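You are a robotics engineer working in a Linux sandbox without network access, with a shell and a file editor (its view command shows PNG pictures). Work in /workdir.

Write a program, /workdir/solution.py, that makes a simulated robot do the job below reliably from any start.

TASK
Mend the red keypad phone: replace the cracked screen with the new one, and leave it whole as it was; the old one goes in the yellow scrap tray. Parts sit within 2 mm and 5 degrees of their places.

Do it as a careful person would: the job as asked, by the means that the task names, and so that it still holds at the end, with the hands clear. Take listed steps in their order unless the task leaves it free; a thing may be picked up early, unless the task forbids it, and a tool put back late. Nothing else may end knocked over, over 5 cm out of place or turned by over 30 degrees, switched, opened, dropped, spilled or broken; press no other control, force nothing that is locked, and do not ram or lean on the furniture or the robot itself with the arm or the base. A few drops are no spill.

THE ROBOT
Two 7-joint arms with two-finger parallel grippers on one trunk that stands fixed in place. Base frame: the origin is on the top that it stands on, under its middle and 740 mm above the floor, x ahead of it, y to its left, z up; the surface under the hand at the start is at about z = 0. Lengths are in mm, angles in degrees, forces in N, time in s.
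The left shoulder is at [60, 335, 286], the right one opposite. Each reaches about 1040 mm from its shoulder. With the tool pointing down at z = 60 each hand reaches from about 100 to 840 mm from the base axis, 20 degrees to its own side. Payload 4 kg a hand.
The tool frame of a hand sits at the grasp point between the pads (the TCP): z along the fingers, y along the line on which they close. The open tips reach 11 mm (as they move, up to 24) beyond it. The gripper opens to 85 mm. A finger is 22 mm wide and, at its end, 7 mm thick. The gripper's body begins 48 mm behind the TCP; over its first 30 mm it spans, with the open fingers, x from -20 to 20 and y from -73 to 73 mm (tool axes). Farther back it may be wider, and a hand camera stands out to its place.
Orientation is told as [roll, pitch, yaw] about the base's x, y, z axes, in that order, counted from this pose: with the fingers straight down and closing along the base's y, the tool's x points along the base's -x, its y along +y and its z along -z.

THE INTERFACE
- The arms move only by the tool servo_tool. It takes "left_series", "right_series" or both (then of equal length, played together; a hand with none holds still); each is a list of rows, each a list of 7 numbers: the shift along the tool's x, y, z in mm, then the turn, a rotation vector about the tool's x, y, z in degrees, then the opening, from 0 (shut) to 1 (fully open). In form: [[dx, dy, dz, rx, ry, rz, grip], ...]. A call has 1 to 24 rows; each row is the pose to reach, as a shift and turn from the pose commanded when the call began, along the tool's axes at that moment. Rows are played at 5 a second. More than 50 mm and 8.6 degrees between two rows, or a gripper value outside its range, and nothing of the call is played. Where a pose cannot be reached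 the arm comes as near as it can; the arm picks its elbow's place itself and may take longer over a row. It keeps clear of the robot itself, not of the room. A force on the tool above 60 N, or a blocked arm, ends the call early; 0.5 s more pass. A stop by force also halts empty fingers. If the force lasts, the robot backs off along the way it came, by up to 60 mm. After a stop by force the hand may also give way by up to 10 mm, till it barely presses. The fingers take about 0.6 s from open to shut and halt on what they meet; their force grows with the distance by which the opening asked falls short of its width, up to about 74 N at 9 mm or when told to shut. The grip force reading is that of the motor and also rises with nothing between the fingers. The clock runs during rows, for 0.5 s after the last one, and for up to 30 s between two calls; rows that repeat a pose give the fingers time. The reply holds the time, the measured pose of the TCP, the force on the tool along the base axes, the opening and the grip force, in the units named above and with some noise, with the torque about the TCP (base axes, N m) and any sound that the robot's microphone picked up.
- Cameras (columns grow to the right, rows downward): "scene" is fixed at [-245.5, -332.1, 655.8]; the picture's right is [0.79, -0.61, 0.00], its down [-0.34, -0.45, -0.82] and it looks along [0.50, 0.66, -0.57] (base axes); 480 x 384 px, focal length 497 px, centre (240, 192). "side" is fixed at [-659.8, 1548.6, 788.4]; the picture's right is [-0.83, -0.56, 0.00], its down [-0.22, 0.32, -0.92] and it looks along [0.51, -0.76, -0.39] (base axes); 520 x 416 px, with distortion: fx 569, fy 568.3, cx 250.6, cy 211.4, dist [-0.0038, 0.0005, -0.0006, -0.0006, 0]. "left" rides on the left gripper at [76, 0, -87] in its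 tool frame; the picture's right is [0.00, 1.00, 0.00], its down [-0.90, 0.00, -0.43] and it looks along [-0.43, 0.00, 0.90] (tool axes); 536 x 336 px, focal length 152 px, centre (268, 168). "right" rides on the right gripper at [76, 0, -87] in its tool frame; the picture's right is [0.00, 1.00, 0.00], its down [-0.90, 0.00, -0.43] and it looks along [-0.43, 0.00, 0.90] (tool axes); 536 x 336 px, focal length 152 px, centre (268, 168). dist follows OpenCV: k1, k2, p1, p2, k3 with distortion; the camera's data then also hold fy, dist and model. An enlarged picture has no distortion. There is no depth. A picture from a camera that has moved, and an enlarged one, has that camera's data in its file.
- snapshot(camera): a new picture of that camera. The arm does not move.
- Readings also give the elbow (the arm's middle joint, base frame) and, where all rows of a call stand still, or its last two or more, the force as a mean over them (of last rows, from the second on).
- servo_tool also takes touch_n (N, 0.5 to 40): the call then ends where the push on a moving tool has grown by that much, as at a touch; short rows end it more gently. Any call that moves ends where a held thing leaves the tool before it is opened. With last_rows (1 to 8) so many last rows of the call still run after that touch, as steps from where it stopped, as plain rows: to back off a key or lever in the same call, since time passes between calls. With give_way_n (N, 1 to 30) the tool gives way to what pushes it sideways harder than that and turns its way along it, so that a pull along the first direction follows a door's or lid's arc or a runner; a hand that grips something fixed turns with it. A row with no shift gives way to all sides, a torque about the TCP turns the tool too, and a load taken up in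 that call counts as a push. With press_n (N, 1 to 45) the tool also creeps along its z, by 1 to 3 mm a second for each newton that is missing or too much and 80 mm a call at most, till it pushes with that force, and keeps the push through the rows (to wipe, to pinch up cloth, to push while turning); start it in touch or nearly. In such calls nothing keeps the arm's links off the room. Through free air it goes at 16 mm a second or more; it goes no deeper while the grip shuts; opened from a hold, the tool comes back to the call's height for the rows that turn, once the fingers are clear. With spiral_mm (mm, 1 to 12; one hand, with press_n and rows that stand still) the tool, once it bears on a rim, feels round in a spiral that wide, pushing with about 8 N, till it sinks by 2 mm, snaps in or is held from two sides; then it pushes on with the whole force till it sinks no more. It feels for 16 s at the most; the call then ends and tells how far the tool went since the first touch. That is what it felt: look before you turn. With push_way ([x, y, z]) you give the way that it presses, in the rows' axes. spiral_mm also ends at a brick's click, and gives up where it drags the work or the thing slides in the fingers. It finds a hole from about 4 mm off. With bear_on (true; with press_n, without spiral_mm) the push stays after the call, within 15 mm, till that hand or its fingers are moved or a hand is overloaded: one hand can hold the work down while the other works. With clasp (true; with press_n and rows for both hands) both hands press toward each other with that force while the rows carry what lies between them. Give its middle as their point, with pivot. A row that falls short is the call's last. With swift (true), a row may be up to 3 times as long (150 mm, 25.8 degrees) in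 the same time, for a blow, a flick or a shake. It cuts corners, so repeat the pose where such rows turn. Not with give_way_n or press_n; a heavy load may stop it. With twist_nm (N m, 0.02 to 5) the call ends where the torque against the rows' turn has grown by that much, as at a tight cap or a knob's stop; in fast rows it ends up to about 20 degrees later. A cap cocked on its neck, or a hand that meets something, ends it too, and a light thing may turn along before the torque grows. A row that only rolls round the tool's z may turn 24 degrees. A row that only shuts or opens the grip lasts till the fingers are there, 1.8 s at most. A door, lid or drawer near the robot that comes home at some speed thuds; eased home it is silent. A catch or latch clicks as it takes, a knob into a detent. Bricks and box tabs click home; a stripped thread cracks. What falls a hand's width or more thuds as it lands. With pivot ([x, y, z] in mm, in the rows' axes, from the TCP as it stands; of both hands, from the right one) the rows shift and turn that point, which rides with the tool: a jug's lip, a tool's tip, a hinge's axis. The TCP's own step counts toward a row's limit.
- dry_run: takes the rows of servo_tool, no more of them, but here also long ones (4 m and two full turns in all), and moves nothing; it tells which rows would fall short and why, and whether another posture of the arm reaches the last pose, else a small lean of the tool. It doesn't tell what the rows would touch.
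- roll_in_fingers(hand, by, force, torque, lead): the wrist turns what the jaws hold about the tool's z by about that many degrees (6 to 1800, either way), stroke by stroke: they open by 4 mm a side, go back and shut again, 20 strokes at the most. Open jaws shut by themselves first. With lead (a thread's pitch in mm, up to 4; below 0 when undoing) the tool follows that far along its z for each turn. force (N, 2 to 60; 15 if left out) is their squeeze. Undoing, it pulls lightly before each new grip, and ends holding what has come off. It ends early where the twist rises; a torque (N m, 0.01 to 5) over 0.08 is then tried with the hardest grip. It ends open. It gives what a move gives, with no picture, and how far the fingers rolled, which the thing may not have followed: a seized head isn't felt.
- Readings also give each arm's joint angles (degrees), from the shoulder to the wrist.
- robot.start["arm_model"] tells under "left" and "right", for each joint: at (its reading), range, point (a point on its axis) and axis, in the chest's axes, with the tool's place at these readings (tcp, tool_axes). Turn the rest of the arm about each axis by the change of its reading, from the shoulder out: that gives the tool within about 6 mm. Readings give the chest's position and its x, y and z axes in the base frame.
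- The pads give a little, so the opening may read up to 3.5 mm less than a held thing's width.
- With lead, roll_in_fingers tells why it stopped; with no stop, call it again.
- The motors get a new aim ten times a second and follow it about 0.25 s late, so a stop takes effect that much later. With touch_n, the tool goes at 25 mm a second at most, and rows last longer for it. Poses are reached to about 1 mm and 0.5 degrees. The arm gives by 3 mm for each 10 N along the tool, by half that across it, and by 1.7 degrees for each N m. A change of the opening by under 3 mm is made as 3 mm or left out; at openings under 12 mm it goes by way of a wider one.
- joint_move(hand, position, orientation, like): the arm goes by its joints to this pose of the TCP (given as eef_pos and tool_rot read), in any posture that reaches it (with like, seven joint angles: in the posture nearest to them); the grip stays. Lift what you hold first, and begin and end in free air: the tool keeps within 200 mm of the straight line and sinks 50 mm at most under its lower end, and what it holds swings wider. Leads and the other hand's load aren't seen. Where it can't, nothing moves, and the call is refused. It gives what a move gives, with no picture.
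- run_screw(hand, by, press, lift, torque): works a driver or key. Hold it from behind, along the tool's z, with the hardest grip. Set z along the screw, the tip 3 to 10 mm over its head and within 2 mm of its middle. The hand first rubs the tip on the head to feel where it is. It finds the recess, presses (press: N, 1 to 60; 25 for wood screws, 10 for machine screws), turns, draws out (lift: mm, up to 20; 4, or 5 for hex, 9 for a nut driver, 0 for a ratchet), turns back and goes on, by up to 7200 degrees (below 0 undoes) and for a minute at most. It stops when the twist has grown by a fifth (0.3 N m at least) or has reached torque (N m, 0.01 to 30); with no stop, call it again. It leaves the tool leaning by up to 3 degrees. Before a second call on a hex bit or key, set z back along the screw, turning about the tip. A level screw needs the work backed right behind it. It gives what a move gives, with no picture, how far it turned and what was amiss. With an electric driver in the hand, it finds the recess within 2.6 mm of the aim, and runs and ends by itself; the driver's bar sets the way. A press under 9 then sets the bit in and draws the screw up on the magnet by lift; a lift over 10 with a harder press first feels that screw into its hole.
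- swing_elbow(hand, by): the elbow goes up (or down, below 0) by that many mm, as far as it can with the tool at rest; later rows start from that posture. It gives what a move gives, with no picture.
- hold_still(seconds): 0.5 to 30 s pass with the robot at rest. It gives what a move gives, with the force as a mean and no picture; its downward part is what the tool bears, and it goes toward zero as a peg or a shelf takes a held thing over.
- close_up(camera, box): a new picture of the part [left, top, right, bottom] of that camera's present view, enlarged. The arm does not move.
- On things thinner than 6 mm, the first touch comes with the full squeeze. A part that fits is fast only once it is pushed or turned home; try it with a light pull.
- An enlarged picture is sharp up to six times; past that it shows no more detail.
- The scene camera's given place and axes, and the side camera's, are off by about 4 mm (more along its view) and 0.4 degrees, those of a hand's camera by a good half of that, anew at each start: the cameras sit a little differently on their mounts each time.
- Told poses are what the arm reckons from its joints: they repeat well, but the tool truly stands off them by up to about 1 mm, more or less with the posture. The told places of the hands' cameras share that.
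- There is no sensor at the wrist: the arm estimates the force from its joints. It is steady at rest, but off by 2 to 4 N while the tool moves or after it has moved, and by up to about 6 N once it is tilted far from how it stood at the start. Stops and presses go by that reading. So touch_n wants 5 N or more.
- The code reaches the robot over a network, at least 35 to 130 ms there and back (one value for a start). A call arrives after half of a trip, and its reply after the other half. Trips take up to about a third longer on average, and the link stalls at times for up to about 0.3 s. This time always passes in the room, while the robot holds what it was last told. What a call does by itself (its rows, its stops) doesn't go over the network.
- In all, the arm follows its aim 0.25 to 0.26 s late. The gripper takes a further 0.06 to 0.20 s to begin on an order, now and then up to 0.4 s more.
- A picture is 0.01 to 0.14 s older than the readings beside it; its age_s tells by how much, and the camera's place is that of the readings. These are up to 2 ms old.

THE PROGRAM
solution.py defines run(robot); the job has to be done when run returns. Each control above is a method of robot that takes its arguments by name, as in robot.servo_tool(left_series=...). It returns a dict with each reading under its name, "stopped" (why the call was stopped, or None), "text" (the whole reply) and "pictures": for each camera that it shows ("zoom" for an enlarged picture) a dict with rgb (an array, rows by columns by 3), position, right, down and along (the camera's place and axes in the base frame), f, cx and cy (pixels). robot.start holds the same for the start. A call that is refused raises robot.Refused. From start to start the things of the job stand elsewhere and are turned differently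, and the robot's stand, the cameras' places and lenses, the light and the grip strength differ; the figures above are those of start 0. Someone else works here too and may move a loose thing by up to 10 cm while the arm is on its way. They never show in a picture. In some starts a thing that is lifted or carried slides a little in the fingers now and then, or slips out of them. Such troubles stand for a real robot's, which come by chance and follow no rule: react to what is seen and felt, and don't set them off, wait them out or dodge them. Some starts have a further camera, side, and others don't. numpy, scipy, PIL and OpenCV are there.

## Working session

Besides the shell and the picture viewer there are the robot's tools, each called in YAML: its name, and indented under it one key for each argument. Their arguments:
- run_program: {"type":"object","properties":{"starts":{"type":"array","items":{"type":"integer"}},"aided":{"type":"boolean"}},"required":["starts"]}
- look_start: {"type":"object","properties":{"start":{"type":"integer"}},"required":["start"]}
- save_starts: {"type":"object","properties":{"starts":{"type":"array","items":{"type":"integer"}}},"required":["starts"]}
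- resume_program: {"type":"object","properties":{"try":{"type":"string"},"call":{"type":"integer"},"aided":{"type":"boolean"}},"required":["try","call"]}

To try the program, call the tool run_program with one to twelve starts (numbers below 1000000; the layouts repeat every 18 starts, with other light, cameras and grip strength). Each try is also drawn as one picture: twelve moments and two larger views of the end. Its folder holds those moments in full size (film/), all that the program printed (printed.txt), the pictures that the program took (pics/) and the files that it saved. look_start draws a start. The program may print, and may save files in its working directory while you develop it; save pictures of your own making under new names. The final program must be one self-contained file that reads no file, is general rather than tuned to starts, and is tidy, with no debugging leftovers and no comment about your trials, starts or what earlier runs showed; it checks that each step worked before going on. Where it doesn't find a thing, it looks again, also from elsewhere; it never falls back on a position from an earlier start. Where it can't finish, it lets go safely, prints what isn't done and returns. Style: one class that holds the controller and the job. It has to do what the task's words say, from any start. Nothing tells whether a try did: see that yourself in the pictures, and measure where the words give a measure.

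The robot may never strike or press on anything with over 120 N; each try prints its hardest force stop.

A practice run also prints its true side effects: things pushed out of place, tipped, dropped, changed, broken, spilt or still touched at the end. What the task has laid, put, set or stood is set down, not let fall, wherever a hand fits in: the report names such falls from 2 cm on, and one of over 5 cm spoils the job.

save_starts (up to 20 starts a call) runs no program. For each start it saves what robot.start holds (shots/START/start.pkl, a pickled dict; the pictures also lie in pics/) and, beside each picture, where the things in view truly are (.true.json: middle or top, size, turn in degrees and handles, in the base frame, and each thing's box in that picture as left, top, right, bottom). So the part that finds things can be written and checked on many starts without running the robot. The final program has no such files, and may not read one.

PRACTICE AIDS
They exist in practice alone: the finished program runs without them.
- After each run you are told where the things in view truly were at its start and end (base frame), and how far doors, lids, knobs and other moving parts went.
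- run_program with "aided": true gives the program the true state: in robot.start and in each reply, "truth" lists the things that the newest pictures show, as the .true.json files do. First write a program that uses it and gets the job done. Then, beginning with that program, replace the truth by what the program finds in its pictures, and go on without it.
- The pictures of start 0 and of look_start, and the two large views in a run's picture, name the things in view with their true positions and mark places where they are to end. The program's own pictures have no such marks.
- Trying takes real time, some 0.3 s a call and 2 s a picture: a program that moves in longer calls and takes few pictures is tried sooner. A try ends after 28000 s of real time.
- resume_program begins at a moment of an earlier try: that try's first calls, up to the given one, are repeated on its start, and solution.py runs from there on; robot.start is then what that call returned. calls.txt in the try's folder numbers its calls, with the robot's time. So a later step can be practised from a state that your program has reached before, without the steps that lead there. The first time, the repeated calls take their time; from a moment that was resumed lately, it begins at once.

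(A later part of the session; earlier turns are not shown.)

```bash
cd /workdir; ls; ls w; ls runs | tail -30; cat w/s_vision.py
```

```text
pics
runs
shots
solution.py
start0
w
a.png
b.png
c.png
ev.py
kin.py
last.sh
lib.py
mk.sh
mont.py
plane.py
rect.py
s_vision.py
sh.py
show.sh
vis.py
vis0.py
006_start13
007_start4
008_start4
009_start4
010_start4
011_start4
012_start4
013_start2
014_start2
014_start5
015_start2
016_start2
017_start2
018_start2
019_start2
020_start0
020_start1
020_start3
020_start4
020_start5
020_start6
020_start7
020_start8
021_start3
021_start4
021_start5
021_start7
021_start8
022_start4
023_start8
"""Replace the cracked screen of the red keypad phone.

The left hand takes the phone apart onto the ribbed rest and builds it up again. The right hand
brings the new screen to the rest and takes the cracked one to the scrap tray. Both hands lean,
so that one corner of each pad grips a part while the hand camera looks down on it.

Poses are 4 x 4 matrices in the base frame (mm). A part's frame sits in the middle of its top face,
with y along the phone toward the camera end and z up.
"""
from collections import namedtuple

import cv2
import numpy as np
from scipy.ndimage import gaussian_filter1d
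from scipy.spatial.transform import Rotation

X, Y, Z = np.eye(3)


# ---------------------------------------------------------------- geometry

def turn(rotvec):
    return Rotation.from_rotvec(rotvec, degrees=True).as_matrix()


def rotvec(R):
    return Rotation.from_matrix(R[:3, :3]).as_rotvec(degrees=True)


def pose(p=(0, 0, 0), R=np.eye(3)):
    T = np.eye(4)
    T[:3, :3], T[:3, 3] = R, p
    return T


def inv(T):
    return np.linalg.inv(T)


def apply(T, points):
    return np.asarray(points, float) @ T[:3, :3].T + T[:3, 3]


def moved(T, shift):
    return pose(T[:3, 3] + shift, T[:3, :3])


def heading(T):
    return np.degrees(np.arctan2(-T[0, 1], T[1, 1]))


def tilt(T):
    return np.degrees(np.arccos(np.clip(T[2, 2], -1, 1)))


def flat(x, y, z, yaw=0.0):
    return pose((x, y, z), turn(Z * yaw))


def wrap(angle, period=360):
    return (angle + period / 2) % period - period / 2


def gap(A, B):
    """Shift and turn from pose B to pose A, along the base axes."""
    return A[:3, 3] - B[:3, 3], rotvec(A[:3, :3] @ B[:3, :3].T)


def blend(A, B, share):
    shift, spin = gap(B, A)
    return pose(A[:3, 3] + share * shift, turn(share * spin) @ A[:3, :3])


def fingertip(opening):
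    """How far the pads reach beyond the TCP."""
    return np.sqrt(57.5 ** 2 - (opening / 2 - 5.5) ** 2) - 33


# ---------------------------------------------------------------- shapes
# An edge point is (x, y, z, outward normal, sign); sign is +1 where it is brighter outside,
# -1 where it is darker outside and 0 where that depends on the background.

def line(a, b, normal, sign=0, spacing=1.5):
    count = max(2, int(np.linalg.norm(np.subtract(b, a)) / spacing) + 1)
    return np.array([[*p, *normal, sign] for p in np.linspace(a, b, count)])


def box(y, width, length, z=0.0, corner=1.0, sign=0, sides='lrfb'):
    a, b, c = width / 2, length / 2, corner
    ends = {'l': ((-a, y - b + c, z), (-a, y + b - c, z), -X), 'r': ((a, y - b + c, z), (a, y + b - c, z), X),
            'f': ((c - a, y + b, z), (a - c, y + b, z), Y), 'b': ((c - a, y - b, z), (a - c, y - b, z), -Y)}
    return np.vstack([line(*ends[side], sign) for side in sides])


def ring(y, radius, z=0.0, sign=0):
    normals = [turn(Z * a) @ X for a in range(0, 360, 15)]
    return np.array([[*(radius * n + (0, y, z)), *n, sign] for n in normals])


# size: width, length, thickness; patches: (colour, y, width, length) areas on the top face;
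# grip: y of the pad corners and their depth under the top; under: the top's depth below the cover's;
# rim: how far above its seat a part stands when it hangs on the guides; snaps: whether it clicks in.
Part = namedtuple('Part', 'size edges patches grip under rim snaps')

SCREEN_EDGES = [box(0, 34, 42), box(-15.5, 14, 11, sides='lrf')]
BATTERY_EDGES = [box(-4.6, 30, 40, corner=1.5, sign=-1), box(21, 30, 9.6, corner=1.5, sign=-1, sides='lrf')]
BATTERY_PATCHES = [('grey', -4.6, 26, 36), ('blue', 21, 26, 7)]
BATTERY_IN_FRAME = pose((0, -19, 0))
PARTS = {
    'cover': Part((48, 112, 15),
                  np.vstack([box(0, 48, 112, -1, 9, sides='fb'), box(0, 48, 44, -1, sides='lr'),
                             box(40, 48, 16, -1, sides='lr'), box(-40, 48, 16, -1, sides='lr'), ring(41, 5.4, 0, 1)]),
                  [('red', -8, 40, 80)], (0, 4.5), 0, 10, True),
    'frame': Part((48, 112, 14),
                  np.vstack([box(0, 48, 112, -5, 9), box(25, 22, 13, 0, 4, -1), box(41, 8.6, 8.6, 0, 1, -1)]
                            + [edges - (0, 19, 0, 0, 0, 0, 0) for edges in BATTERY_EDGES]),
                  [('grey', 0, 40, 100), ('blue', 2, 26, 7)], (-5, 11.5), 1, 6.5, True),
    'battery': Part((34, 54, 5), np.vstack(BATTERY_EDGES), BATTERY_PATCHES, (0, 3.5), 1, 5.5, False),
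    'board': Part((39, 100, 1.2),
                  np.vstack([box(0, 39, 100, 0, 2), box(30, 26, 26, 1.6, 1.5, -1), box(-21, 16, 25, 1, 1.5)]),
                  [('green', 4, 34, 22), ('green', -42, 34, 12), ('grey', 30, 22, 22)], (0, 3.3), 9.2, 3.5, True),
    'plate': Part((34, 42, 1.6),
                  np.vstack([box(0, 34, 42), box(10, 22, 10, 0, 3, 1), box(-10, 22, 10, 0, 3, 1)]),
                  [('grey', 0, 30, 38)], (0, 2.4), 10.6, 1.5, False),
    'cracked screen': Part((34, 42, 3.4), np.vstack(SCREEN_EDGES),
                           [('grey', 6, 28, 24), ('orange', -15.5, 11, 8)], (0, 2.9), 12.2, 4.8, False),
    'new screen': Part((34, 42, 3.4), np.vstack(SCREEN_EDGES + [box(6, 22, 20, 0, 1.5, 1)]),
                       [('green', 6, 19, 17), ('orange', -15.5, 11, 8)], (0, 2.9), 12.2, 4.8, False),
}
HUES = {'red': (2, 16), 'orange': (30, 13), 'yellow': (48, 14), 'green': (135, 40), 'blue': (205, 25)}


# ---------------------------------------------------------------- vision
# A view is a picture's dict, with the camera's place corrected and the hand's pose and opening added.

def project(view, points):
    d = np.asarray(points, float) - view['position']
    depth = np.maximum(d @ view['along'], 1e-3)
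    return np.stack([view['cx'] + view['f'] * (d @ view['right']) / depth,
                     view['cy'] + view['f'] * (d @ view['down']) / depth], -1)


def sample(view, points, layer='root'):
    uv = np.clip(project(view, points) - 0.5, -1e4, 1e4).astype(np.float32)
    return cv2.remap(view[layer], uv[..., 0], uv[..., 1], cv2.INTER_LINEAR, borderMode=cv2.BORDER_REPLICATE)


def visible(view, points):
    """Which points lie within the picture and are not behind the gripper."""
    height, width = view['rgb'].shape[:2]
    uv = project(view, points)
    seen = (uv > 2).all(-1) & (uv[..., 0] < width - 2) & (uv[..., 1] < height - 2)
    if 'tool' not in view:
        return seen
    to_tool = inv(view['tool'])
    eye, ray = apply(to_tool, view['position']), apply(to_tool, points)
    ray = ray - eye
    ray[..., 1] = np.abs(ray[..., 1] + eye[1]) - eye[1]
    half, tip = view['opening'] / 2, fingertip(view['opening'])
    for low, high in (((-12, half - 0.7, tip - 37), (12, half + 8, tip + 0.5)),
                      ((-14, half + 4, tip - 45), (14, half + 14, tip - 9)),
                      ((-20, half - 1, -60), (20, half + 32, tip - 42)),
                      ((-37, -60, -130), (37, 60, -62))):
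        with np.errstate(divide='ignore', invalid='ignore'):
            a, b = (low - eye) / ray, (high - eye) / ray
        enter, leave = np.minimum(a, b).max(-1), np.maximum(a, b).min(-1)
        seen &= ~((enter < leave) & (enter < 1) & (leave > 0))
    return seen


def colour_map(root, colour):
    """How well each pixel fits the colour, from 0 to 1."""
    hue, saturation, value = cv2.split(cv2.cvtColor(root * root, cv2.COLOR_RGB2HSV))
    vivid = np.clip((saturation - 0.27) / 0.16, 0, 1) * np.clip((value - 0.06) / 0.06, 0, 1)
    if colour == 'grey':
        return 1 - np.clip((saturation - 0.36) / 0.16, 0, 1) * np.clip((value - 0.08) / 0.08, 0, 1)
    middle, spread = HUES[colour]
    return vivid * np.clip((spread - np.abs(wrap(hue - middle))) / 6 + 1, 0, 1)


def edge_response(view, edges, T, reach):
    """Offsets along the normals, and each edge point's contrast at these offsets."""
    points, normals = apply(T, edges[:, :3]), edges[:, 3:6] @ T[:3, :3].T
    along = np.cross(T[:3, 2], normals)
    step = max(0.08, reach / 30)
    count = int(reach / step) + 4
    offsets = np.arange(-count, count + 1) * step
    rays = points[:, None] + offsets[:, None] * normals[:, None]
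    profile = np.mean([sample(view, rays + t * along[:, None]) for t in (-0.5, 0, 0.5)], 0)
    pixel = np.median((points - view['position']) @ view['along']) / view['f']
    blur = max(1.2 * step, 0.6 * pixel)
    slope = gaussian_filter1d(profile, blur / step, axis=1, order=1) * 2.5 * np.hypot(blur, pixel) / step
    contrast = np.linalg.norm(slope, axis=2)
    contrast[slope.sum(2) * edges[:, 6:] < 0] = 0
    return offsets[4:-4], contrast[:, 4:-4]


def vote(view, edges, T, reach, swing):
    """The shift (up to reach) and turn (up to swing) in the part's plane that meets most edges."""
    lever = np.radians(np.cross(edges[:, :3], edges[:, 3:6])[:, 2])
    longest = np.abs(lever).max()
    offsets, contrast = edge_response(view, edges, T, 1.2 * reach + swing * longest)
    votes, step = contrast / (contrast + 0.08), offsets[1] - offsets[0]
    shifts = np.arange(-reach, reach + step / 2, step)
    normals, group = np.unique(edges[:, 3:5].round(2), axis=0, return_inverse=True)
    best = (-1, 0, 0, 0)
    for angle in np.linspace(-swing, swing, 2 * int(swing * longest / step) + 1):
        index = np.rint((shifts + angle * lever[:, None] - offsets[0]) / step).astype(int)
        met = np.take_along_axis(votes, np.clip(index, 0, len(offsets) - 1), 1)
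        total = sum(np.interp(shifts[:, None] * n[0] + shifts * n[1], shifts, met[group.ravel() == k].sum(0))
                    for k, n in enumerate(normals))
        i, j = np.unravel_index(total.argmax(), total.shape)
        best = max(best, (total[i, j], shifts[i], shifts[j], angle))
    return T @ flat(best[1], best[2], 0, best[3])


def refine(view, edges, T, freedom, reaches):
    """Least-squares fit of the edges; freedom is the expected error in x, y, z and the three turns.

    Gives the pose and the share of the edge points that lie on an edge of the picture.
    """
    start, prior, rows = T, np.diag(1 / np.square(freedom)), np.arange(len(edges))
    for reach in reaches:
        offsets, contrast = edge_response(view, edges, T, reach)
        k = np.clip((contrast * np.exp(-0.5 * (offsets / reach) ** 2)).argmax(1), 1, len(offsets) - 2)
        a, b, c = contrast[rows, k - 1], contrast[rows, k], contrast[rows, k + 1]
        found = offsets[k] + (offsets[1] - offsets[0]) * np.clip(0.5 * (a - c) / (a - 2 * b + c - 1e-9), -1, 1)
        trust = (b >= a) * (b >= c) * np.clip((b - 0.02) / 0.05, 0, 1)
        normals = edges[:, 3:6] @ T[:3, :3].T
        planes = np.cross(apply(T, edges[:, :3]) + found[:, None] * normals - view['position'],
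                          np.cross(T[:3, 2], normals))
        planes /= np.linalg.norm(planes, axis=1)[:, None]
        for round_ in range(5):
            arms = edges[:, :3] @ T[:3, :3].T
            miss = ((arms + T[:3, 3] - view['position']) * planes).sum(1)
            J = np.c_[planes, np.radians(np.cross(arms, planes))]
            weight = trust / (1 + (miss / (reach * (0.3 if round_ else 1))) ** 2) / 0.09
            step = -np.linalg.solve(J.T @ (J * weight[:, None]) + prior,
                                    J.T @ (weight * miss) + prior @ np.concatenate(gap(T, start)))
            T = pose(T[:3, 3] + step[:3], turn(step[3:]) @ T[:3, :3])
    return T, float(np.mean(trust * (np.abs(miss) < 0.6 * reach)))


def colour_fit(view, part, T):
    """How well the worst of the part's coloured areas agrees with the picture."""
    fits = [1.0]
    for colour, y, width, length in part.patches:
        u, v = np.meshgrid(np.linspace(-width / 2, width / 2, 9), y + np.linspace(-length / 2, length / 2, 9))
        points = apply(T, np.dstack([u, v, 0 * u]))
        seen = visible(view, points)
        if seen.sum() > 8:
            fits.append(colour_map(sample(view, points), colour)[seen].mean())
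    return min(fits)


def fit(view, part, guess, reach=3.0, swing=3.0, sway=3.0):
    """The pose of a part near the guess, and a score from 0 to 1; sway is the tilt to allow for."""
    T, score = guess, 0.0
    for reaches in ((1.5, 1.0), (0.8, 0.6, 0.5)):
        edges = part.edges[visible(view, apply(T, part.edges[:, :3]))]
        if len(edges) < 0.4 * len(part.edges):
            return guess, 0.0
        if T is guess:
            T = vote(view, edges, T, reach, swing)
        T, score = refine(view, edges, T, (20, 20, 2 * sway, sway, sway, 20), reaches)
    return T, score * min(1.0, colour_fit(view, part, T) / 0.6)


def fit_widely(view, part, guess):
    """As fit, for a part that may lie askew or higher than thought."""
    sight = guess[:3, 3] - view['position']
    best = fit(view, part, guess, 6, 8, 6)
    for nearer in (0, 0.06, -0.06):
        for lean in ((0, 0), (14, 0), (-14, 0), (0, 16), (0, -16), (28, 0), (-28, 0), (0, 32), (0, -32)):
            if best[1] > 0.85:
                return best
            tried = moved(guess, -nearer * sight) @ pose(R=turn((*lean, 0)))
            best = max(best, fit(view, part, tried, 6, 8, 8), key=lambda result: result[1])
    return max(best, fit(view, part, best[0], 2, 3, 8), key=lambda result: result[1])


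def top_view(view, middle, half):
    """The picture seen from straight above at 1 mm a pixel, and which of its pixels are valid."""
    x, y = np.meshgrid(np.arange(-half, half + 1.0), np.arange(-half, half + 1.0))
    points = np.dstack([x, y, 0 * x]) + middle
    return sample(view, points), visible(view, points)


def candidates(view, part, middle, half, count=6):
    """Rough level poses where the part's edges and colours best match the picture."""
    root, seen = top_view(view, middle, half)
    smooth = cv2.GaussianBlur(root, (0, 0), 0.7)
    gx, gy = (cv2.Sobel(smooth, cv2.CV_32F, dx, 1 - dx) / 4 for dx in (1, 0))
    norm = (gx * gx + gy * gy).sum(2) + 0.04 ** 2
    inner = cv2.erode(seen.astype(np.uint8), np.ones((5, 5), np.uint8))
    layers = [cv2.GaussianBlur(m.sum(2) / norm * inner, (0, 0), 1.2) for m in (gx * gx - gy * gy, 2 * gx * gy)]
    layers += [colour_map(root, patch[0]) * seen for patch in part.patches]
    size = int(np.hypot(*part.size[:2]) / 2) + 3
    found = []
    for yaw in np.arange(-180, 180, 6 if size < 45 else 4):
        T = flat(size, size, 0, yaw)
        stamps = np.zeros((len(layers), 2 * size + 1, 2 * size + 1), np.float32)
        u, v = np.rint(apply(T, part.edges[:, :3])[:, :2]).astype(int).T
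        angle = 2 * (np.arctan2(part.edges[:, 4], part.edges[:, 3]) + np.radians(yaw))
        np.add.at(stamps[0], (v, u), 2 * np.cos(angle) / len(u))
        np.add.at(stamps[1], (v, u), 2 * np.sin(angle) / len(u))
        for stamp, (_, y, width, length) in zip(stamps[2:], part.patches):
            corners = apply(T, [(i * width / 2, y + j * length / 2, 0) for i, j in ((-1, -1), (1, -1), (1, 1), (-1, 1))])
            cv2.fillConvexPoly(stamp, np.rint(corners[:, :2]).astype(np.int32), 1)
            stamp /= stamp.sum() * len(part.patches)
        match = sum(cv2.filter2D(layer.astype(np.float32), -1, stamp, borderType=cv2.BORDER_CONSTANT)
                    for layer, stamp in zip(layers, stamps))
        for _ in range(2):
            _, score, _, (u, v) = cv2.minMaxLoc(match)
            found.append((score, u, v, yaw))
            cv2.circle(match, (u, v), 15, -1, -1)
    kept = []
    for _, u, v, yaw in sorted(found, reverse=True):
        if all(np.hypot(u - a, v - b) > 8 or abs(wrap(yaw - c)) > 20 for a, b, c in kept):
            kept.append((u, v, yaw))
            if len(kept) == count:
                break
    return [flat(middle[0] + u - half, middle[1] + v - half, middle[2], yaw) for u, v, yaw in kept]


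def search(view, part, middle, half):
    """The best pose of the part within half of the middle, and its score."""
    results = [fit(view, part, T, 4, 5, 8) for T in candidates(view, part, middle, half)]
    return max(results, key=lambda result: result[1])


def find_area(view, colour, middle, half, size):
    """The level pose of a coloured rectangle of this size (x, y), or None."""
    root, seen = top_view(view, middle, half)
    mask = ((colour_map(root, colour) > 0.5) & seen).astype(np.uint8)
    mask = cv2.morphologyEx(cv2.morphologyEx(mask, cv2.MORPH_OPEN, np.ones((3, 3))), cv2.MORPH_CLOSE, np.ones((9, 9)))
    for contour in cv2.findContours(mask, cv2.RETR_EXTERNAL, cv2.CHAIN_APPROX_NONE)[0]:
        (u, v), sides, yaw = cv2.minAreaRect(contour)
        if (sides[0] > sides[1]) != (size[0] > size[1]):
            sides, yaw = sides[::-1], yaw + 90
        if np.all(np.abs(np.divide(sides, size) - 1) < 0.16):
            return flat(middle[0] + u - half, middle[1] + v - half, middle[2], wrap(yaw, 180))
    return None


def camera_error(view, tool, opening):
    """How far the hand camera sits off its told place (tool axes), from the light strips on the pads."""
    edges = []
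    for side in (-1, 1):
        inner, outer = side * (opening / 2 + 2.07), side * (opening / 2 + 6.87)
        edges += [line((inner, -2, 0), (inner, -32, 0), side * X, 1), line((outer, -12, 0), (outer, -32, 0), side * X, -1),
                  line((inner + side, -34.7, 0), (outer - side, -34.7, 0), Y, 1, 0.3),
                  line((inner, 0, 0), (outer - side, 0, 0), Y, 0, 0.5)]
    edges = np.vstack(edges)
    told = tool @ pose((11, 0, fingertip(opening)), np.eye(3)[:, (1, 2, 0)])
    sight = apply(told, (0, -17, 0)) - view['position']
    results = [refine(view, edges, vote(view, edges, moved(told, farther * sight), 9, 0),
                      (50, 50, 50, 0.01, 0.01, 0.01), (1.2, 0.7, 0.5)) for farther in (-0.06, -0.03, 0, 0.03, 0.06)]
    T, score = max(results, key=lambda result: result[1])
    return tool[:3, :3].T @ (told[:3, 3] - T[:3, 3]), score
```

```bash
cd /workdir; cat w/lib.py; cat w/ev.py; cat w/sh.py; cat w/mk.sh
```

```text
import numpy as np, cv2, json
from PIL import Image
from scipy.spatial.transform import Rotation as Rot
R0=np.diag([-1.,1,-1])
def ori(yaw=0,roll=0,pitch=0):
    return Rot.from_euler('xyz',[roll,pitch,yaw],degrees=True).as_matrix()@R0
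def rpy(R):
    return Rot.from_matrix(R@R0.T).as_euler('xyz',degrees=True)
class C:
    def __init__(s,robot):
        s.r=robot; s.last=robot.start; s.grip={h:min(1,(robot.start[h+'_grip_width']-(10 if robot.start[h+'_finger_force']>5 else 0))/85) for h in ('left','right')}; s.n=0
    def pos(s,h='right'): return np.array(s.last[h+'_eef_pos'])
    def R(s,h='right'):
        r=s.last[h+'_tool_rot']; return ori(r[2],r[0],r[1])
    def say(s,tag,h='right'):
        L=s.last
        extra=[l for l in L['text'].split('\n') if not any(l.startswith(k) for k in ('left_','right_','chest','clock','right joints allow','left joints allow'))]
        print(tag,'t',L.get('clock'),'p',L[h+'_eef_pos'],'r',L[h+'_tool_rot'],'F',L[h+'_ft_force'],'T',L[h+'_wrist_torque'],'w',L[h+'_grip_width'],L[h+'_finger_force'],(L['stopped'] or '')[:60],[e[:90] for e in extra if not e.startswith('stopped')])
    def row(s,h,p,R,g):
        R1=s.R(h)
        return list(R1.T@(np.array(p,float)-s.pos(h)))+list(Rot.from_matrix(R1.T@R).as_rotvec(degrees=True))+[g]
    def servo(s,h,rows,**k):
        rows=[[float(x) for x in r] for r in rows]
        s.last=s.r.servo_tool(**{h+'_series':rows},**k); s.grip[h]=rows[-1][6]; return s.last
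    def move(s,p=None,R=None,h='right',g=None,step=30,rstep=8,hold=0,**k):
        p=s.pos(h) if p is None else p
        R=s.R(h) if R is None else R
        g=s.grip[h] if g is None else g
        while True:
            d=np.array(s.row(h,p,R,g)[:6])
            n=max(1,int(np.ceil(max(np.linalg.norm(d[:3])/step,np.linalg.norm(d[3:])/rstep))))
            m=min(n,24-hold)
            rows=[list(d*(i+1)/n)+[g] for i in range(m)]
            if m==n: rows+= [rows[-1]]*hold
            s.servo(h,rows,**k)
            if m==n or s.last['stopped']: return s.last
            if np.linalg.norm(np.array(s.row(h,p,R,g)[:6])-d)<2: return s.last
    def rel(s,d,h='right',**k):
        return s.move(s.pos(h)+np.array(d),None,h,**k)
    def setgrip(s,w,h='right',n=3):
        return s.servo(h,[[0,0,0,0,0,0,max(0,min(1,w/85))]]*n)
    def dry(s,p,R,h='right',g=None):
        r=s.r.dry_run(**{h+'_series':[[float(x) for x in s.row(h,p,R,s.grip[h] if g is None else g)]]})
        return r['text']
    def jm(s,p,R,h='right',**k):
        s.last=s.r.joint_move(hand=h,position=[float(x) for x in p],orientation=[float(x) for x in rpy(R)],**k); return s.last
    def snap(s,cam):
        r=s.r.snapshot(camera=cam); s.t=r.get('truth'); return r['pictures'][cam]
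    def zoom(s,cam,box):
        r=s.r.close_up(camera=cam,box=[int(round(b)) for b in box]); s.t=r.get('truth'); return r['pictures']['zoom']
    def zoom_at(s,cam,P,half):
        if cam in('left','right'):
            R=s.R(cam); c=dict(position=s.pos(cam)+R@np.array([75.1,0,-87]),right=R@np.array([0,1,0]),down=R@np.array([-.9024,0,-.431]),along=R@np.array([-.431,0,.9024]),f=152.4,cx=268,cy=168); W,H=536,336
        else:
            c=s.cams[cam] if hasattr(s,'cams') else s.r.start['pictures'].get(cam) or s.snap(cam); H,W=c['rgb'].shape[:2]
        u=proj(c,P); z=(np.array(P)-c['position'])@c['along']; hw=min(half*c['f']/z,W/2-1); hh=hw*H/W
        u[0]=np.clip(u[0],hw,W-hw);u[1]=np.clip(u[1],hh,H-hh)
        return s.zoom(cam,[u[0]-hw,u[1]-hh,u[0]+hw,u[1]+hh])
    def truth(s):
        T=s.t if getattr(s,'t',None) else s.last.get('truth',[])
        for t in T:
            if t['name'] not in('keypad phone leaflet','ribbed rest','yellow scrap tray','screen rest','red faceplate'): print('    ',t['name'],t['centre'],t['size'],t['yaw'],t['tilt'],t['foot_top_z'])
def proj(c,P):
    d=np.array(P,float)-c['position']
    z=d@np.array(c['along'])
    return np.stack([c['cx']+c['f']*(d@np.array(c['right']))/z,c['cy']+c['f']*(d@np.array(c['down']))/z],-1)
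def lean(yaw,roll=0,pitch=0): return Rot.from_euler('xy',[roll,pitch],degrees=True).as_matrix()@ori(yaw)
def tip(w): return 11+np.sqrt(57.5**2-(37-(85-w)/2)**2)-44
def tcp_for(corner,R,w):
    sx=-1 if R[2,0]>0 else 1
    return np.array(corner,float)-R@np.array([sx*11 if abs(R[2,0])>.02 else 0,0,tip(w)])
def fine(c,p,R,h='right',n=2,**k):
    c.move(p,R,h,**k)
    for i in range(n):
        if c.last['stopped'] or np.linalg.norm(c.pos(h)-p)<0.25: break
        c.move(p,R,h)
np.set_printoptions(precision=2,suppress=True,linewidth=200)
Z=np.array([0,0,1.])
class A:
    def __init__(s,c,h): s.c=c; s.h=h; s.sync()
    def sync(s): s.p=s.c.pos(s.h); s.R=s.c.R(s.h)
    def say(s,t): s.c.say(t,s.h)
    @property
    def pos(s): return s.c.pos(s.h)
    @property
    def F(s): return np.array(s.c.last[s.h+'_ft_force'])
    @property
    def w(s): return s.c.last[s.h+'_grip_width']
    def go(s,poses,w=None,free=True,**k):
        g=s.c.grip[s.h] if w is None else w/85
        while poses:
            part,poses=poses[:24],poses[24:]
            rows=[list(s.R.T@(np.array(p)-s.p))+list(Rot.from_matrix(s.R.T@R).as_rotvec(degrees=True))+[max(g,0)] for p,R in part]
            r=s.c.servo(s.h,rows,**k); s.p,s.R=np.array(part[-1][0],float),part[-1][1]
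            if r['stopped'] or 'out of reach' in r['text']:
                if 'out of reach' in r['text'] or 'changed by' not in r['stopped']: s.say('!!')
                s.sync(); return False
        if free:
            s.p=s.p+.4*(s.pos-s.p); s.R=Rot.from_rotvec(.4*Rot.from_matrix(s.c.R(s.h)@s.R.T).as_rotvec()).as_matrix()@s.R
        return True
    def path(s,pts,step=30):
        out=[];p0,R0=s.p,s.R
        for q in pts:
            p,R=(np.array(q[0],float),q[1]) if isinstance(q,tuple) else (np.array(q,float),R0)
            rv=Rot.from_matrix(R@R0.T).as_rotvec()
            n=max(1,int(np.ceil(max(np.linalg.norm(p-p0)/step,np.degrees(np.linalg.norm(rv))/8))))
            out+=[(p0+(p-p0)*(i+1)/n,Rot.from_rotvec(rv*(i+1)/n).as_matrix()@R0) for i in range(n)]; p0,R0=p,R
        return out
    def move(s,*pts,step=30,**k): return s.go(s.path(pts,step),**k)
    def settle(s,p,R,tol=.35,n=4,hop=3):
        p=np.array(p,float)
        for i in range(n):
            if np.abs(s.pos-p).max()<=tol: return
            s.go([(p+Z*hop,R),(p+Z*hop,R),(p,R)])
    def grip(s,w,n=1): s.go([(s.p,s.R)]*n,w=w,free=False)
    def touch(s,d,f=6,step=2):
        return not s.move(s.p+np.array(d,float),step=step,touch_n=f,free=False)
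def tr(c,*names):
    T=c.t or []
    for t in T:
        if any(n in t['name'] for n in names): print('    ',t['name'],t['centre'],t['yaw'],t['tilt'],t['foot_top_z'])
import sys,time; sys.path.insert(0,'/workdir/w')
from s_vision import *; from sh import *
np.set_printoptions(precision=2,suppress=True,linewidth=200)
MOUNT=pose((75.5,0,-87.1),np.array([[0,1,0],[-.9024,0,-.431],[-.431,0,.9024]]).T)
KEY={'cover':'red battery cover','frame':'inner frame','board':'keypad board','plate':'backing plate','cracked':'cracked screen','new screen':'new screen'}
def raw(s):
    v=dict(s['cam']); v['root']=np.sqrt(v['rgb'].astype(np.float32)/255); return v,pose(v['position'],np.array([v['right'],v['down'],v['along']]).T)@inv(MOUNT)
def load(run):
    S=shots(run); err={}
    for s in S:
        v,t=raw(s)
        if s['tag']=='fingers': err[s['hand']]=camera_error(v,t,s['w'])
        if s['hand'] in err: v['position']=v['position']+t[:3,:3]@err[s['hand']][0]
        v['tool']=t; v['opening']=s['w']; s['v']=v
    return S,err
def true(s,n):
    t=[t for t in s['truth'] if t['name']==KEY.get(n,n)]
    if not t: return None
    t=t[0]; P=PARTS[n if n!='cracked' else 'cracked screen']; top={'board':-.2}.get(n,P.size[2]/2)
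    return flat(*t['centre'][:2],t['centre'][2]+top,t['yaw']+90)
def draw(v,E,T,k=1):
    im=cv2.resize((255*(v['rgb']/255.)**.75).astype(np.uint8),None,fx=k,fy=k); P=apply(T,E[:,:3]); vis=visible(v,P)
    for u,o in zip(project(v,P),vis): cv2.circle(im,(int(u[0]*k),int(u[1]*k)),0 if k==1 else 1,(255,255,0) if o else (255,0,255),-1)
    return im
import pickle,sys,numpy as np,cv2
def shots(run): return pickle.load(open(f'/workdir/runs/{run}/shots.pkl','rb'))
def grid(ims,cols,scale=1,out='/workdir/w/a.png'):
    ims=[cv2.resize(i,None,fx=scale,fy=scale,interpolation=cv2.INTER_AREA if scale<1 else cv2.INTER_CUBIC) for i in ims]
    h=max(i.shape[0] for i in ims); w=max(i.shape[1] for i in ims); M=np.zeros((h*((len(ims)+cols-1)//cols),w*cols,3),np.uint8)
    for k,i in enumerate(ims): M[k//cols*h:k//cols*h+i.shape[0],k%cols*w:k%cols*w+i.shape[1]]=i
    cv2.imwrite(out,M[:,:,::-1])
if __name__=='__main__':
    S=shots(sys.argv[1])
    if len(sys.argv)==2: print([(i,s['tag']) for i,s in enumerate(S)])
    else:
        ims=[]
        for i in map(int,sys.argv[4:]):
            im=S[i]['cam']['rgb'].copy(); cv2.putText(im,f"{i} {S[i]['tag']}",(2,14),0,.5,(255,0,255)); ims.append(im)
        grid(ims,int(sys.argv[2]),float(sys.argv[3]))
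#!/bin/bash
cat /workdir/w/lib.py - > /workdir/solution.py
```

```bash
cd /workdir; sed -n '/^def run/,$p' runs/020_start1/solution.py | head -5; wc -l runs/020_start1/solution.py w/lib.py; tail -n +$(($(wc -l < w/lib.py)+1)) runs/020_start1/solution.py
```

```text
def run(robot):
    c=C(robot); L=A(c,'left'); Rt=A(c,'right'); R=lean(90,-50); RR=lean(-90,50); shots=[]
    def T(name):
        for t in (c.t or []):
            if name in t['name']: return t
  226 runs/020_start1/solution.py
  121 w/lib.py
  347 total
import pickle
class Stop(Exception): pass
def run(robot):
    c=C(robot); L=A(c,'left'); Rt=A(c,'right'); R=lean(90,-50); RR=lean(-90,50); shots=[]
    def T(name):
        for t in (c.t or []):
            if name in t['name']: return t
    def pic(tag,a,P,half,name=None):
        p=c.zoom_at(a.h,np.array(P)+[0,7 if half==85 else 0,0],108 if half==85 else half) if half else c.snap(a.h)
        shots.append(dict(tag=tag,hand=a.h,cam=p,pos=a.pos,R=c.R(a.h),w=a.w,truth=c.t))
        t=T(name) if name else None
        if t: print('   ',tag,t['centre'],t['yaw'],t['tilt'],a.pos,a.w)
        return t
    def heard(): return [l[7:] for l in c.last['text'].split('\n') if l.startswith('heard')]
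    def land(a,p,R,tol=.3): 
        a.move((p+Z*3,R),step=8); a.move(p); a.settle(p,R,tol,6)
    def carry(a,name,w,*pts):
        ok=a.move(*pts,step=20)
        if not ok or abs(a.w-w)>2:
            print('LOST',name,c.last['clock'],a.pos,a.w,heard(),c.last['stopped']); a.move(a.p+Z*40); pic('lost',a,None,0,name); pic('lost2',a,a.pos-Z*70,110,name); raise Stop
    def tap(P,w=28):
        q=tcp_for(P,R,w); L.move((q+Z*5,R),w=w); L.touch(-Z*9,step=1.5); z=L.pos[2]-q[2]+P[2]; L.move(q+Z*6); return round(z,2)
    seat={}; slot={}
    def pull(name,y,z,w,px,py,pz,half,lift):
        p=tcp_for([175,y,z+dz],R,w)
        L.move((p+Z*20,R),w=w+9); pic(name+':seat',L,[175,y-5,z],half,name)
        if name=='plate':
            z0=tap([175,y,21.4]); print('plate top',z0)
            for d in (1.6,1.8,1.5,1.9,1.4,2.0):
                p=tcp_for([175,y,z0-d],R,28); L.move(p+Z*4,w=42); L.settle(p,R,.2,8); zz=L.pos[2]; L.grip(24); print('  depth',round(d+p[2]-zz,2),L.w)
                if L.w>32:
                    L.move(L.p+Z*8,step=4); pic('plate:test',L,[175,y,28],50); t=T('cracked')
                    if L.w>32 and (t is None or t['centre'][2]<20): L.move(p,step=4); break
                    L.move(p+Z*.5,step=4); L.grip(42)
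        else:
            land(L,p,R); L.grip(w-11)
        seat[name]=L.pos; pic(name+':grip',L,[175,y-5,z],half,name)
        z0=L.pos[2]
        if name in('cover','frame','board'):
            for i in range(12):
                L.move(L.p+Z*1.5,free=False)
                if L.pos[2]>z0+2: break
            L.sync()
        carry(L,name,w,p+Z*lift); pic(name+':up',L,[175,y-5,z+lift],half,name)
        q=tcp_for([px,py,pz],R,w)
        carry(L,name,w,[175,min(q[1],450 if px>200 else 999),p[2]+lift],[q[0],q[1],p[2]+lift],q+Z*5); L.settle(q+Z*5,R); L.touch(-Z*10); slot[name]=L.pos
        pic(name+':set',L,[px,py-5,pz],half,name)
        L.grip(w+9); L.move(L.p+Z*20); pic(name+':rest',L,[px,py-5,pz],half,name)
        L.move(L.p+Z*15,[175,450,75],[175,390,75])
    def put(name,w,h,half,lift,y):
        g=slot[name]; s=seat[name]
        L.move([175,450,75],[g[0],g[1],75],g+Z*20,w=w+9); pic(name+':rest2',L,g+[0,-15,-20],half,name)
        land(L,g,R); off=L.pos-g; L.grip(w-11)
        carry(L,name,w,[g[0],g[1],s[2]+lift],[175,min(g[1],450 if g[0]>200 else 999),s[2]+lift],s+Z*lift); pic(name+':up2',L,[175,y-5,35],half,name)
        for d in ((0,0),(-.5,0),(.5,0),(0,.6),(0,-.6)):
            p=s+off+[d[0],d[1],0]
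            L.move((p+Z*(h+1),R),step=4); L.settle(p+Z*h,R,.25)
            L.touch(-Z*(h+3),step=1.5); e=L.pos-s-off; print('  ',name,d,e)
            if e[2]>3:
                c.servo('left',[[0,0,0,0,0,0,c.grip['left']]]*3,press_n=8,spiral_mm=2,push_way=[float(v) for v in L.R.T@(-Z)]); L.sync(); e=L.pos-s-off; print('   spiral',e)
            pic(name+':in',L,[175,y-5,25],half)
            if e[2]<(.7 if w==34 else 1.9): break
        else: raise Stop
        if w!=34:
            F0=L.F
            for i in range(16):
                L.move(L.p-Z*1.2,free=False)
                if heard() or (L.F-F0)[2]>50: break
            print('  press',L.F-F0,heard(),L.pos-s-off); L.move(L.pos,free=False); L.sync()
        L.grip(w+9); L.move(L.p+Z*20); pic(name+':done',L,[175,y-5,25],half,name)
    def transfer(name,P,yaw,Q,qyaw,via):
        Rg=Rot.from_euler('z',yaw+90,degrees=True).as_matrix()@RR; Rq=Rot.from_euler('z',qyaw+90,degrees=True).as_matrix()@RR
        p=tcp_for(P,Rg,34); Rt.move((p+Z*40,Rg),p+Z*20,w=46); t=pic(name+':hover',Rt,P,55,name)
        p=tcp_for([t['centre'][0],t['centre'][1],P[2]],Rg,34); land(Rt,p,Rg,.5); Rt.grip(23); pic(name+':grip',Rt,P,55,name)
        q=tcp_for(Q,Rq,34)
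        carry(Rt,name,34,[p[0],p[1],58],*via,([q[0],q[1],58],Rq),q+Z*5); pic(name+':there',Rt,Q,70,name); Rt.touch(-Z*10); Rt.say('set'); Rt.grip(44); Rt.move(Rt.p+Z*40); pic(name+':left',Rt,Q,90,name)
    try:
        for a in (L,Rt):
            a.grip(40); pic('fingers',a,a.pos+c.R(a.h)@[11,0,5],50)
        L.move(([400,620,300],ori(0)),([260,640,220],lean(70,-30)),([170,640,170],R),w=56); pic('wide',L,None,0); pic('restview',L,[155,520,10],220); L.move([190,480,110]); pic('wide',L,None,0); pic('tableview',L,[180,260,10],260); L.move([175,390,90]); pic('wide',L,None,0)
        dz=tap([175,345,32])-32; print('dz',dz)
        pull('cover',340,27.5,48,52,540,21.5,85,16)
        pull('frame',335,19.5,48,117,535,13.5,85,16)
        pull('board',340,19.5,39,177,547,9,85,12)
        pull('plate',366,20.2,34,235,577,11,50,12)
        pull('cracked',366,17.5,34,235,502,11.5,50,15)
        pic('empty',L,[175,360,17],50)
        L.move([175,480,110],[150,640,170])
        Rt.move(([330,0,280],lean(-45,15)),([260,130,160],RR)); t=pic('wide',Rt,None,0,'new screen')
        Rt.move([240,300,120],[240,470,90])
        transfer('cracked',[235,502,11.7],-90,[80,155,4.7],-55,[[240,260,58]])
        Rt.move(([200,150,130],RR)); t=pic('wide',Rt,None,0,'new screen') or t
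        transfer('new screen',t['centre'][:2]+[11.7],t['yaw'],[235,502,11.7],-90,[([245,400,58],RR)])
        Rt.move([240,300,120],[260,100,180])
        L.move([175,480,110],[235,513,70]); t=pic('new:find',L,[235,502,14],60,'new screen')
        slot['new screen']=slot['cracked']+[t['centre'][0]-235,t['centre'][1]-502,0]; seat['new screen']=seat['cracked']
        put('new screen',34,6,50,15,366)
        put('plate',34,3,50,12,366)
        put('board',39,5,85,12,340)
        put('frame',48,8,85,16,340)
        put('cover',48,12,85,16,340)
        L.move([175,450,120]); print('DONE')
    except Stop: print('STOPPED')
    except Exception as e: print('ERR',repr(e))
    pickle.dump(shots,open('shots.pkl','wb'))
```

```bash
cd /workdir; python3 w/sh.py 020_start3; python3 w/sh.py 020_start3 4 0.8 0 2 3 5 7 8 9 10 12 13 14 15 17 18 19 20
```

```text
[(0, 'fingers'), (1, 'fingers'), (2, 'wide'), (3, 'restview'), (4, 'wide'), (5, 'tableview'), (6, 'wide'), (7, 'cover:seat'), (8, 'cover:grip'), (9, 'cover:up'), (10, 'cover:set'), (11, 'cover:rest'), (12, 'frame:seat'), (13, 'frame:grip'), (14, 'frame:up'), (15, 'frame:set'), (16, 'frame:rest'), (17, 'board:seat'), (18, 'board:grip'), (19, 'board:up'), (20, 'board:set'), (21, 'board:rest'), (22, 'plate:seat'), (23, 'plate:test'), (24, 'plate:grip'), (25, 'plate:up'), (26, 'plate:set'), (27, 'plate:rest'), (28, 'cracked:seat'), (29, 'cracked:grip'), (30, 'cracked:up'), (31, 'cracked:set'), (32, 'cracked:rest'), (33, 'empty'), (34, 'wide'), (35, 'cracked:hover'), (36, 'cracked:grip'), (37, 'cracked:there'), (38, 'cracked:left'), (39, 'wide'), (40, 'new screen:hover'), (41, 'new screen:grip'), (42, 'new screen:there'), (43, 'new screen:left'), (44, 'new:find'), (45, 'new screen:rest2'), (46, 'new screen:up2'), (47, 'new screen:in'),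 (48, 'new screen:done'), (49, 'plate:rest2'), (50, 'plate:up2'), (51, 'plate:in'), (52, 'plate:done'), (53, 'board:rest2'), (54, 'board:up2'), (55, 'board:in'), (56, 'board:done'), (57, 'frame:rest2'), (58, 'frame:up2'), (59, 'frame:in'), (60, 'frame:done'), (61, 'cover:rest2'), (62, 'cover:up2'), (63, 'cover:in'), (64, 'cover:done')]
```

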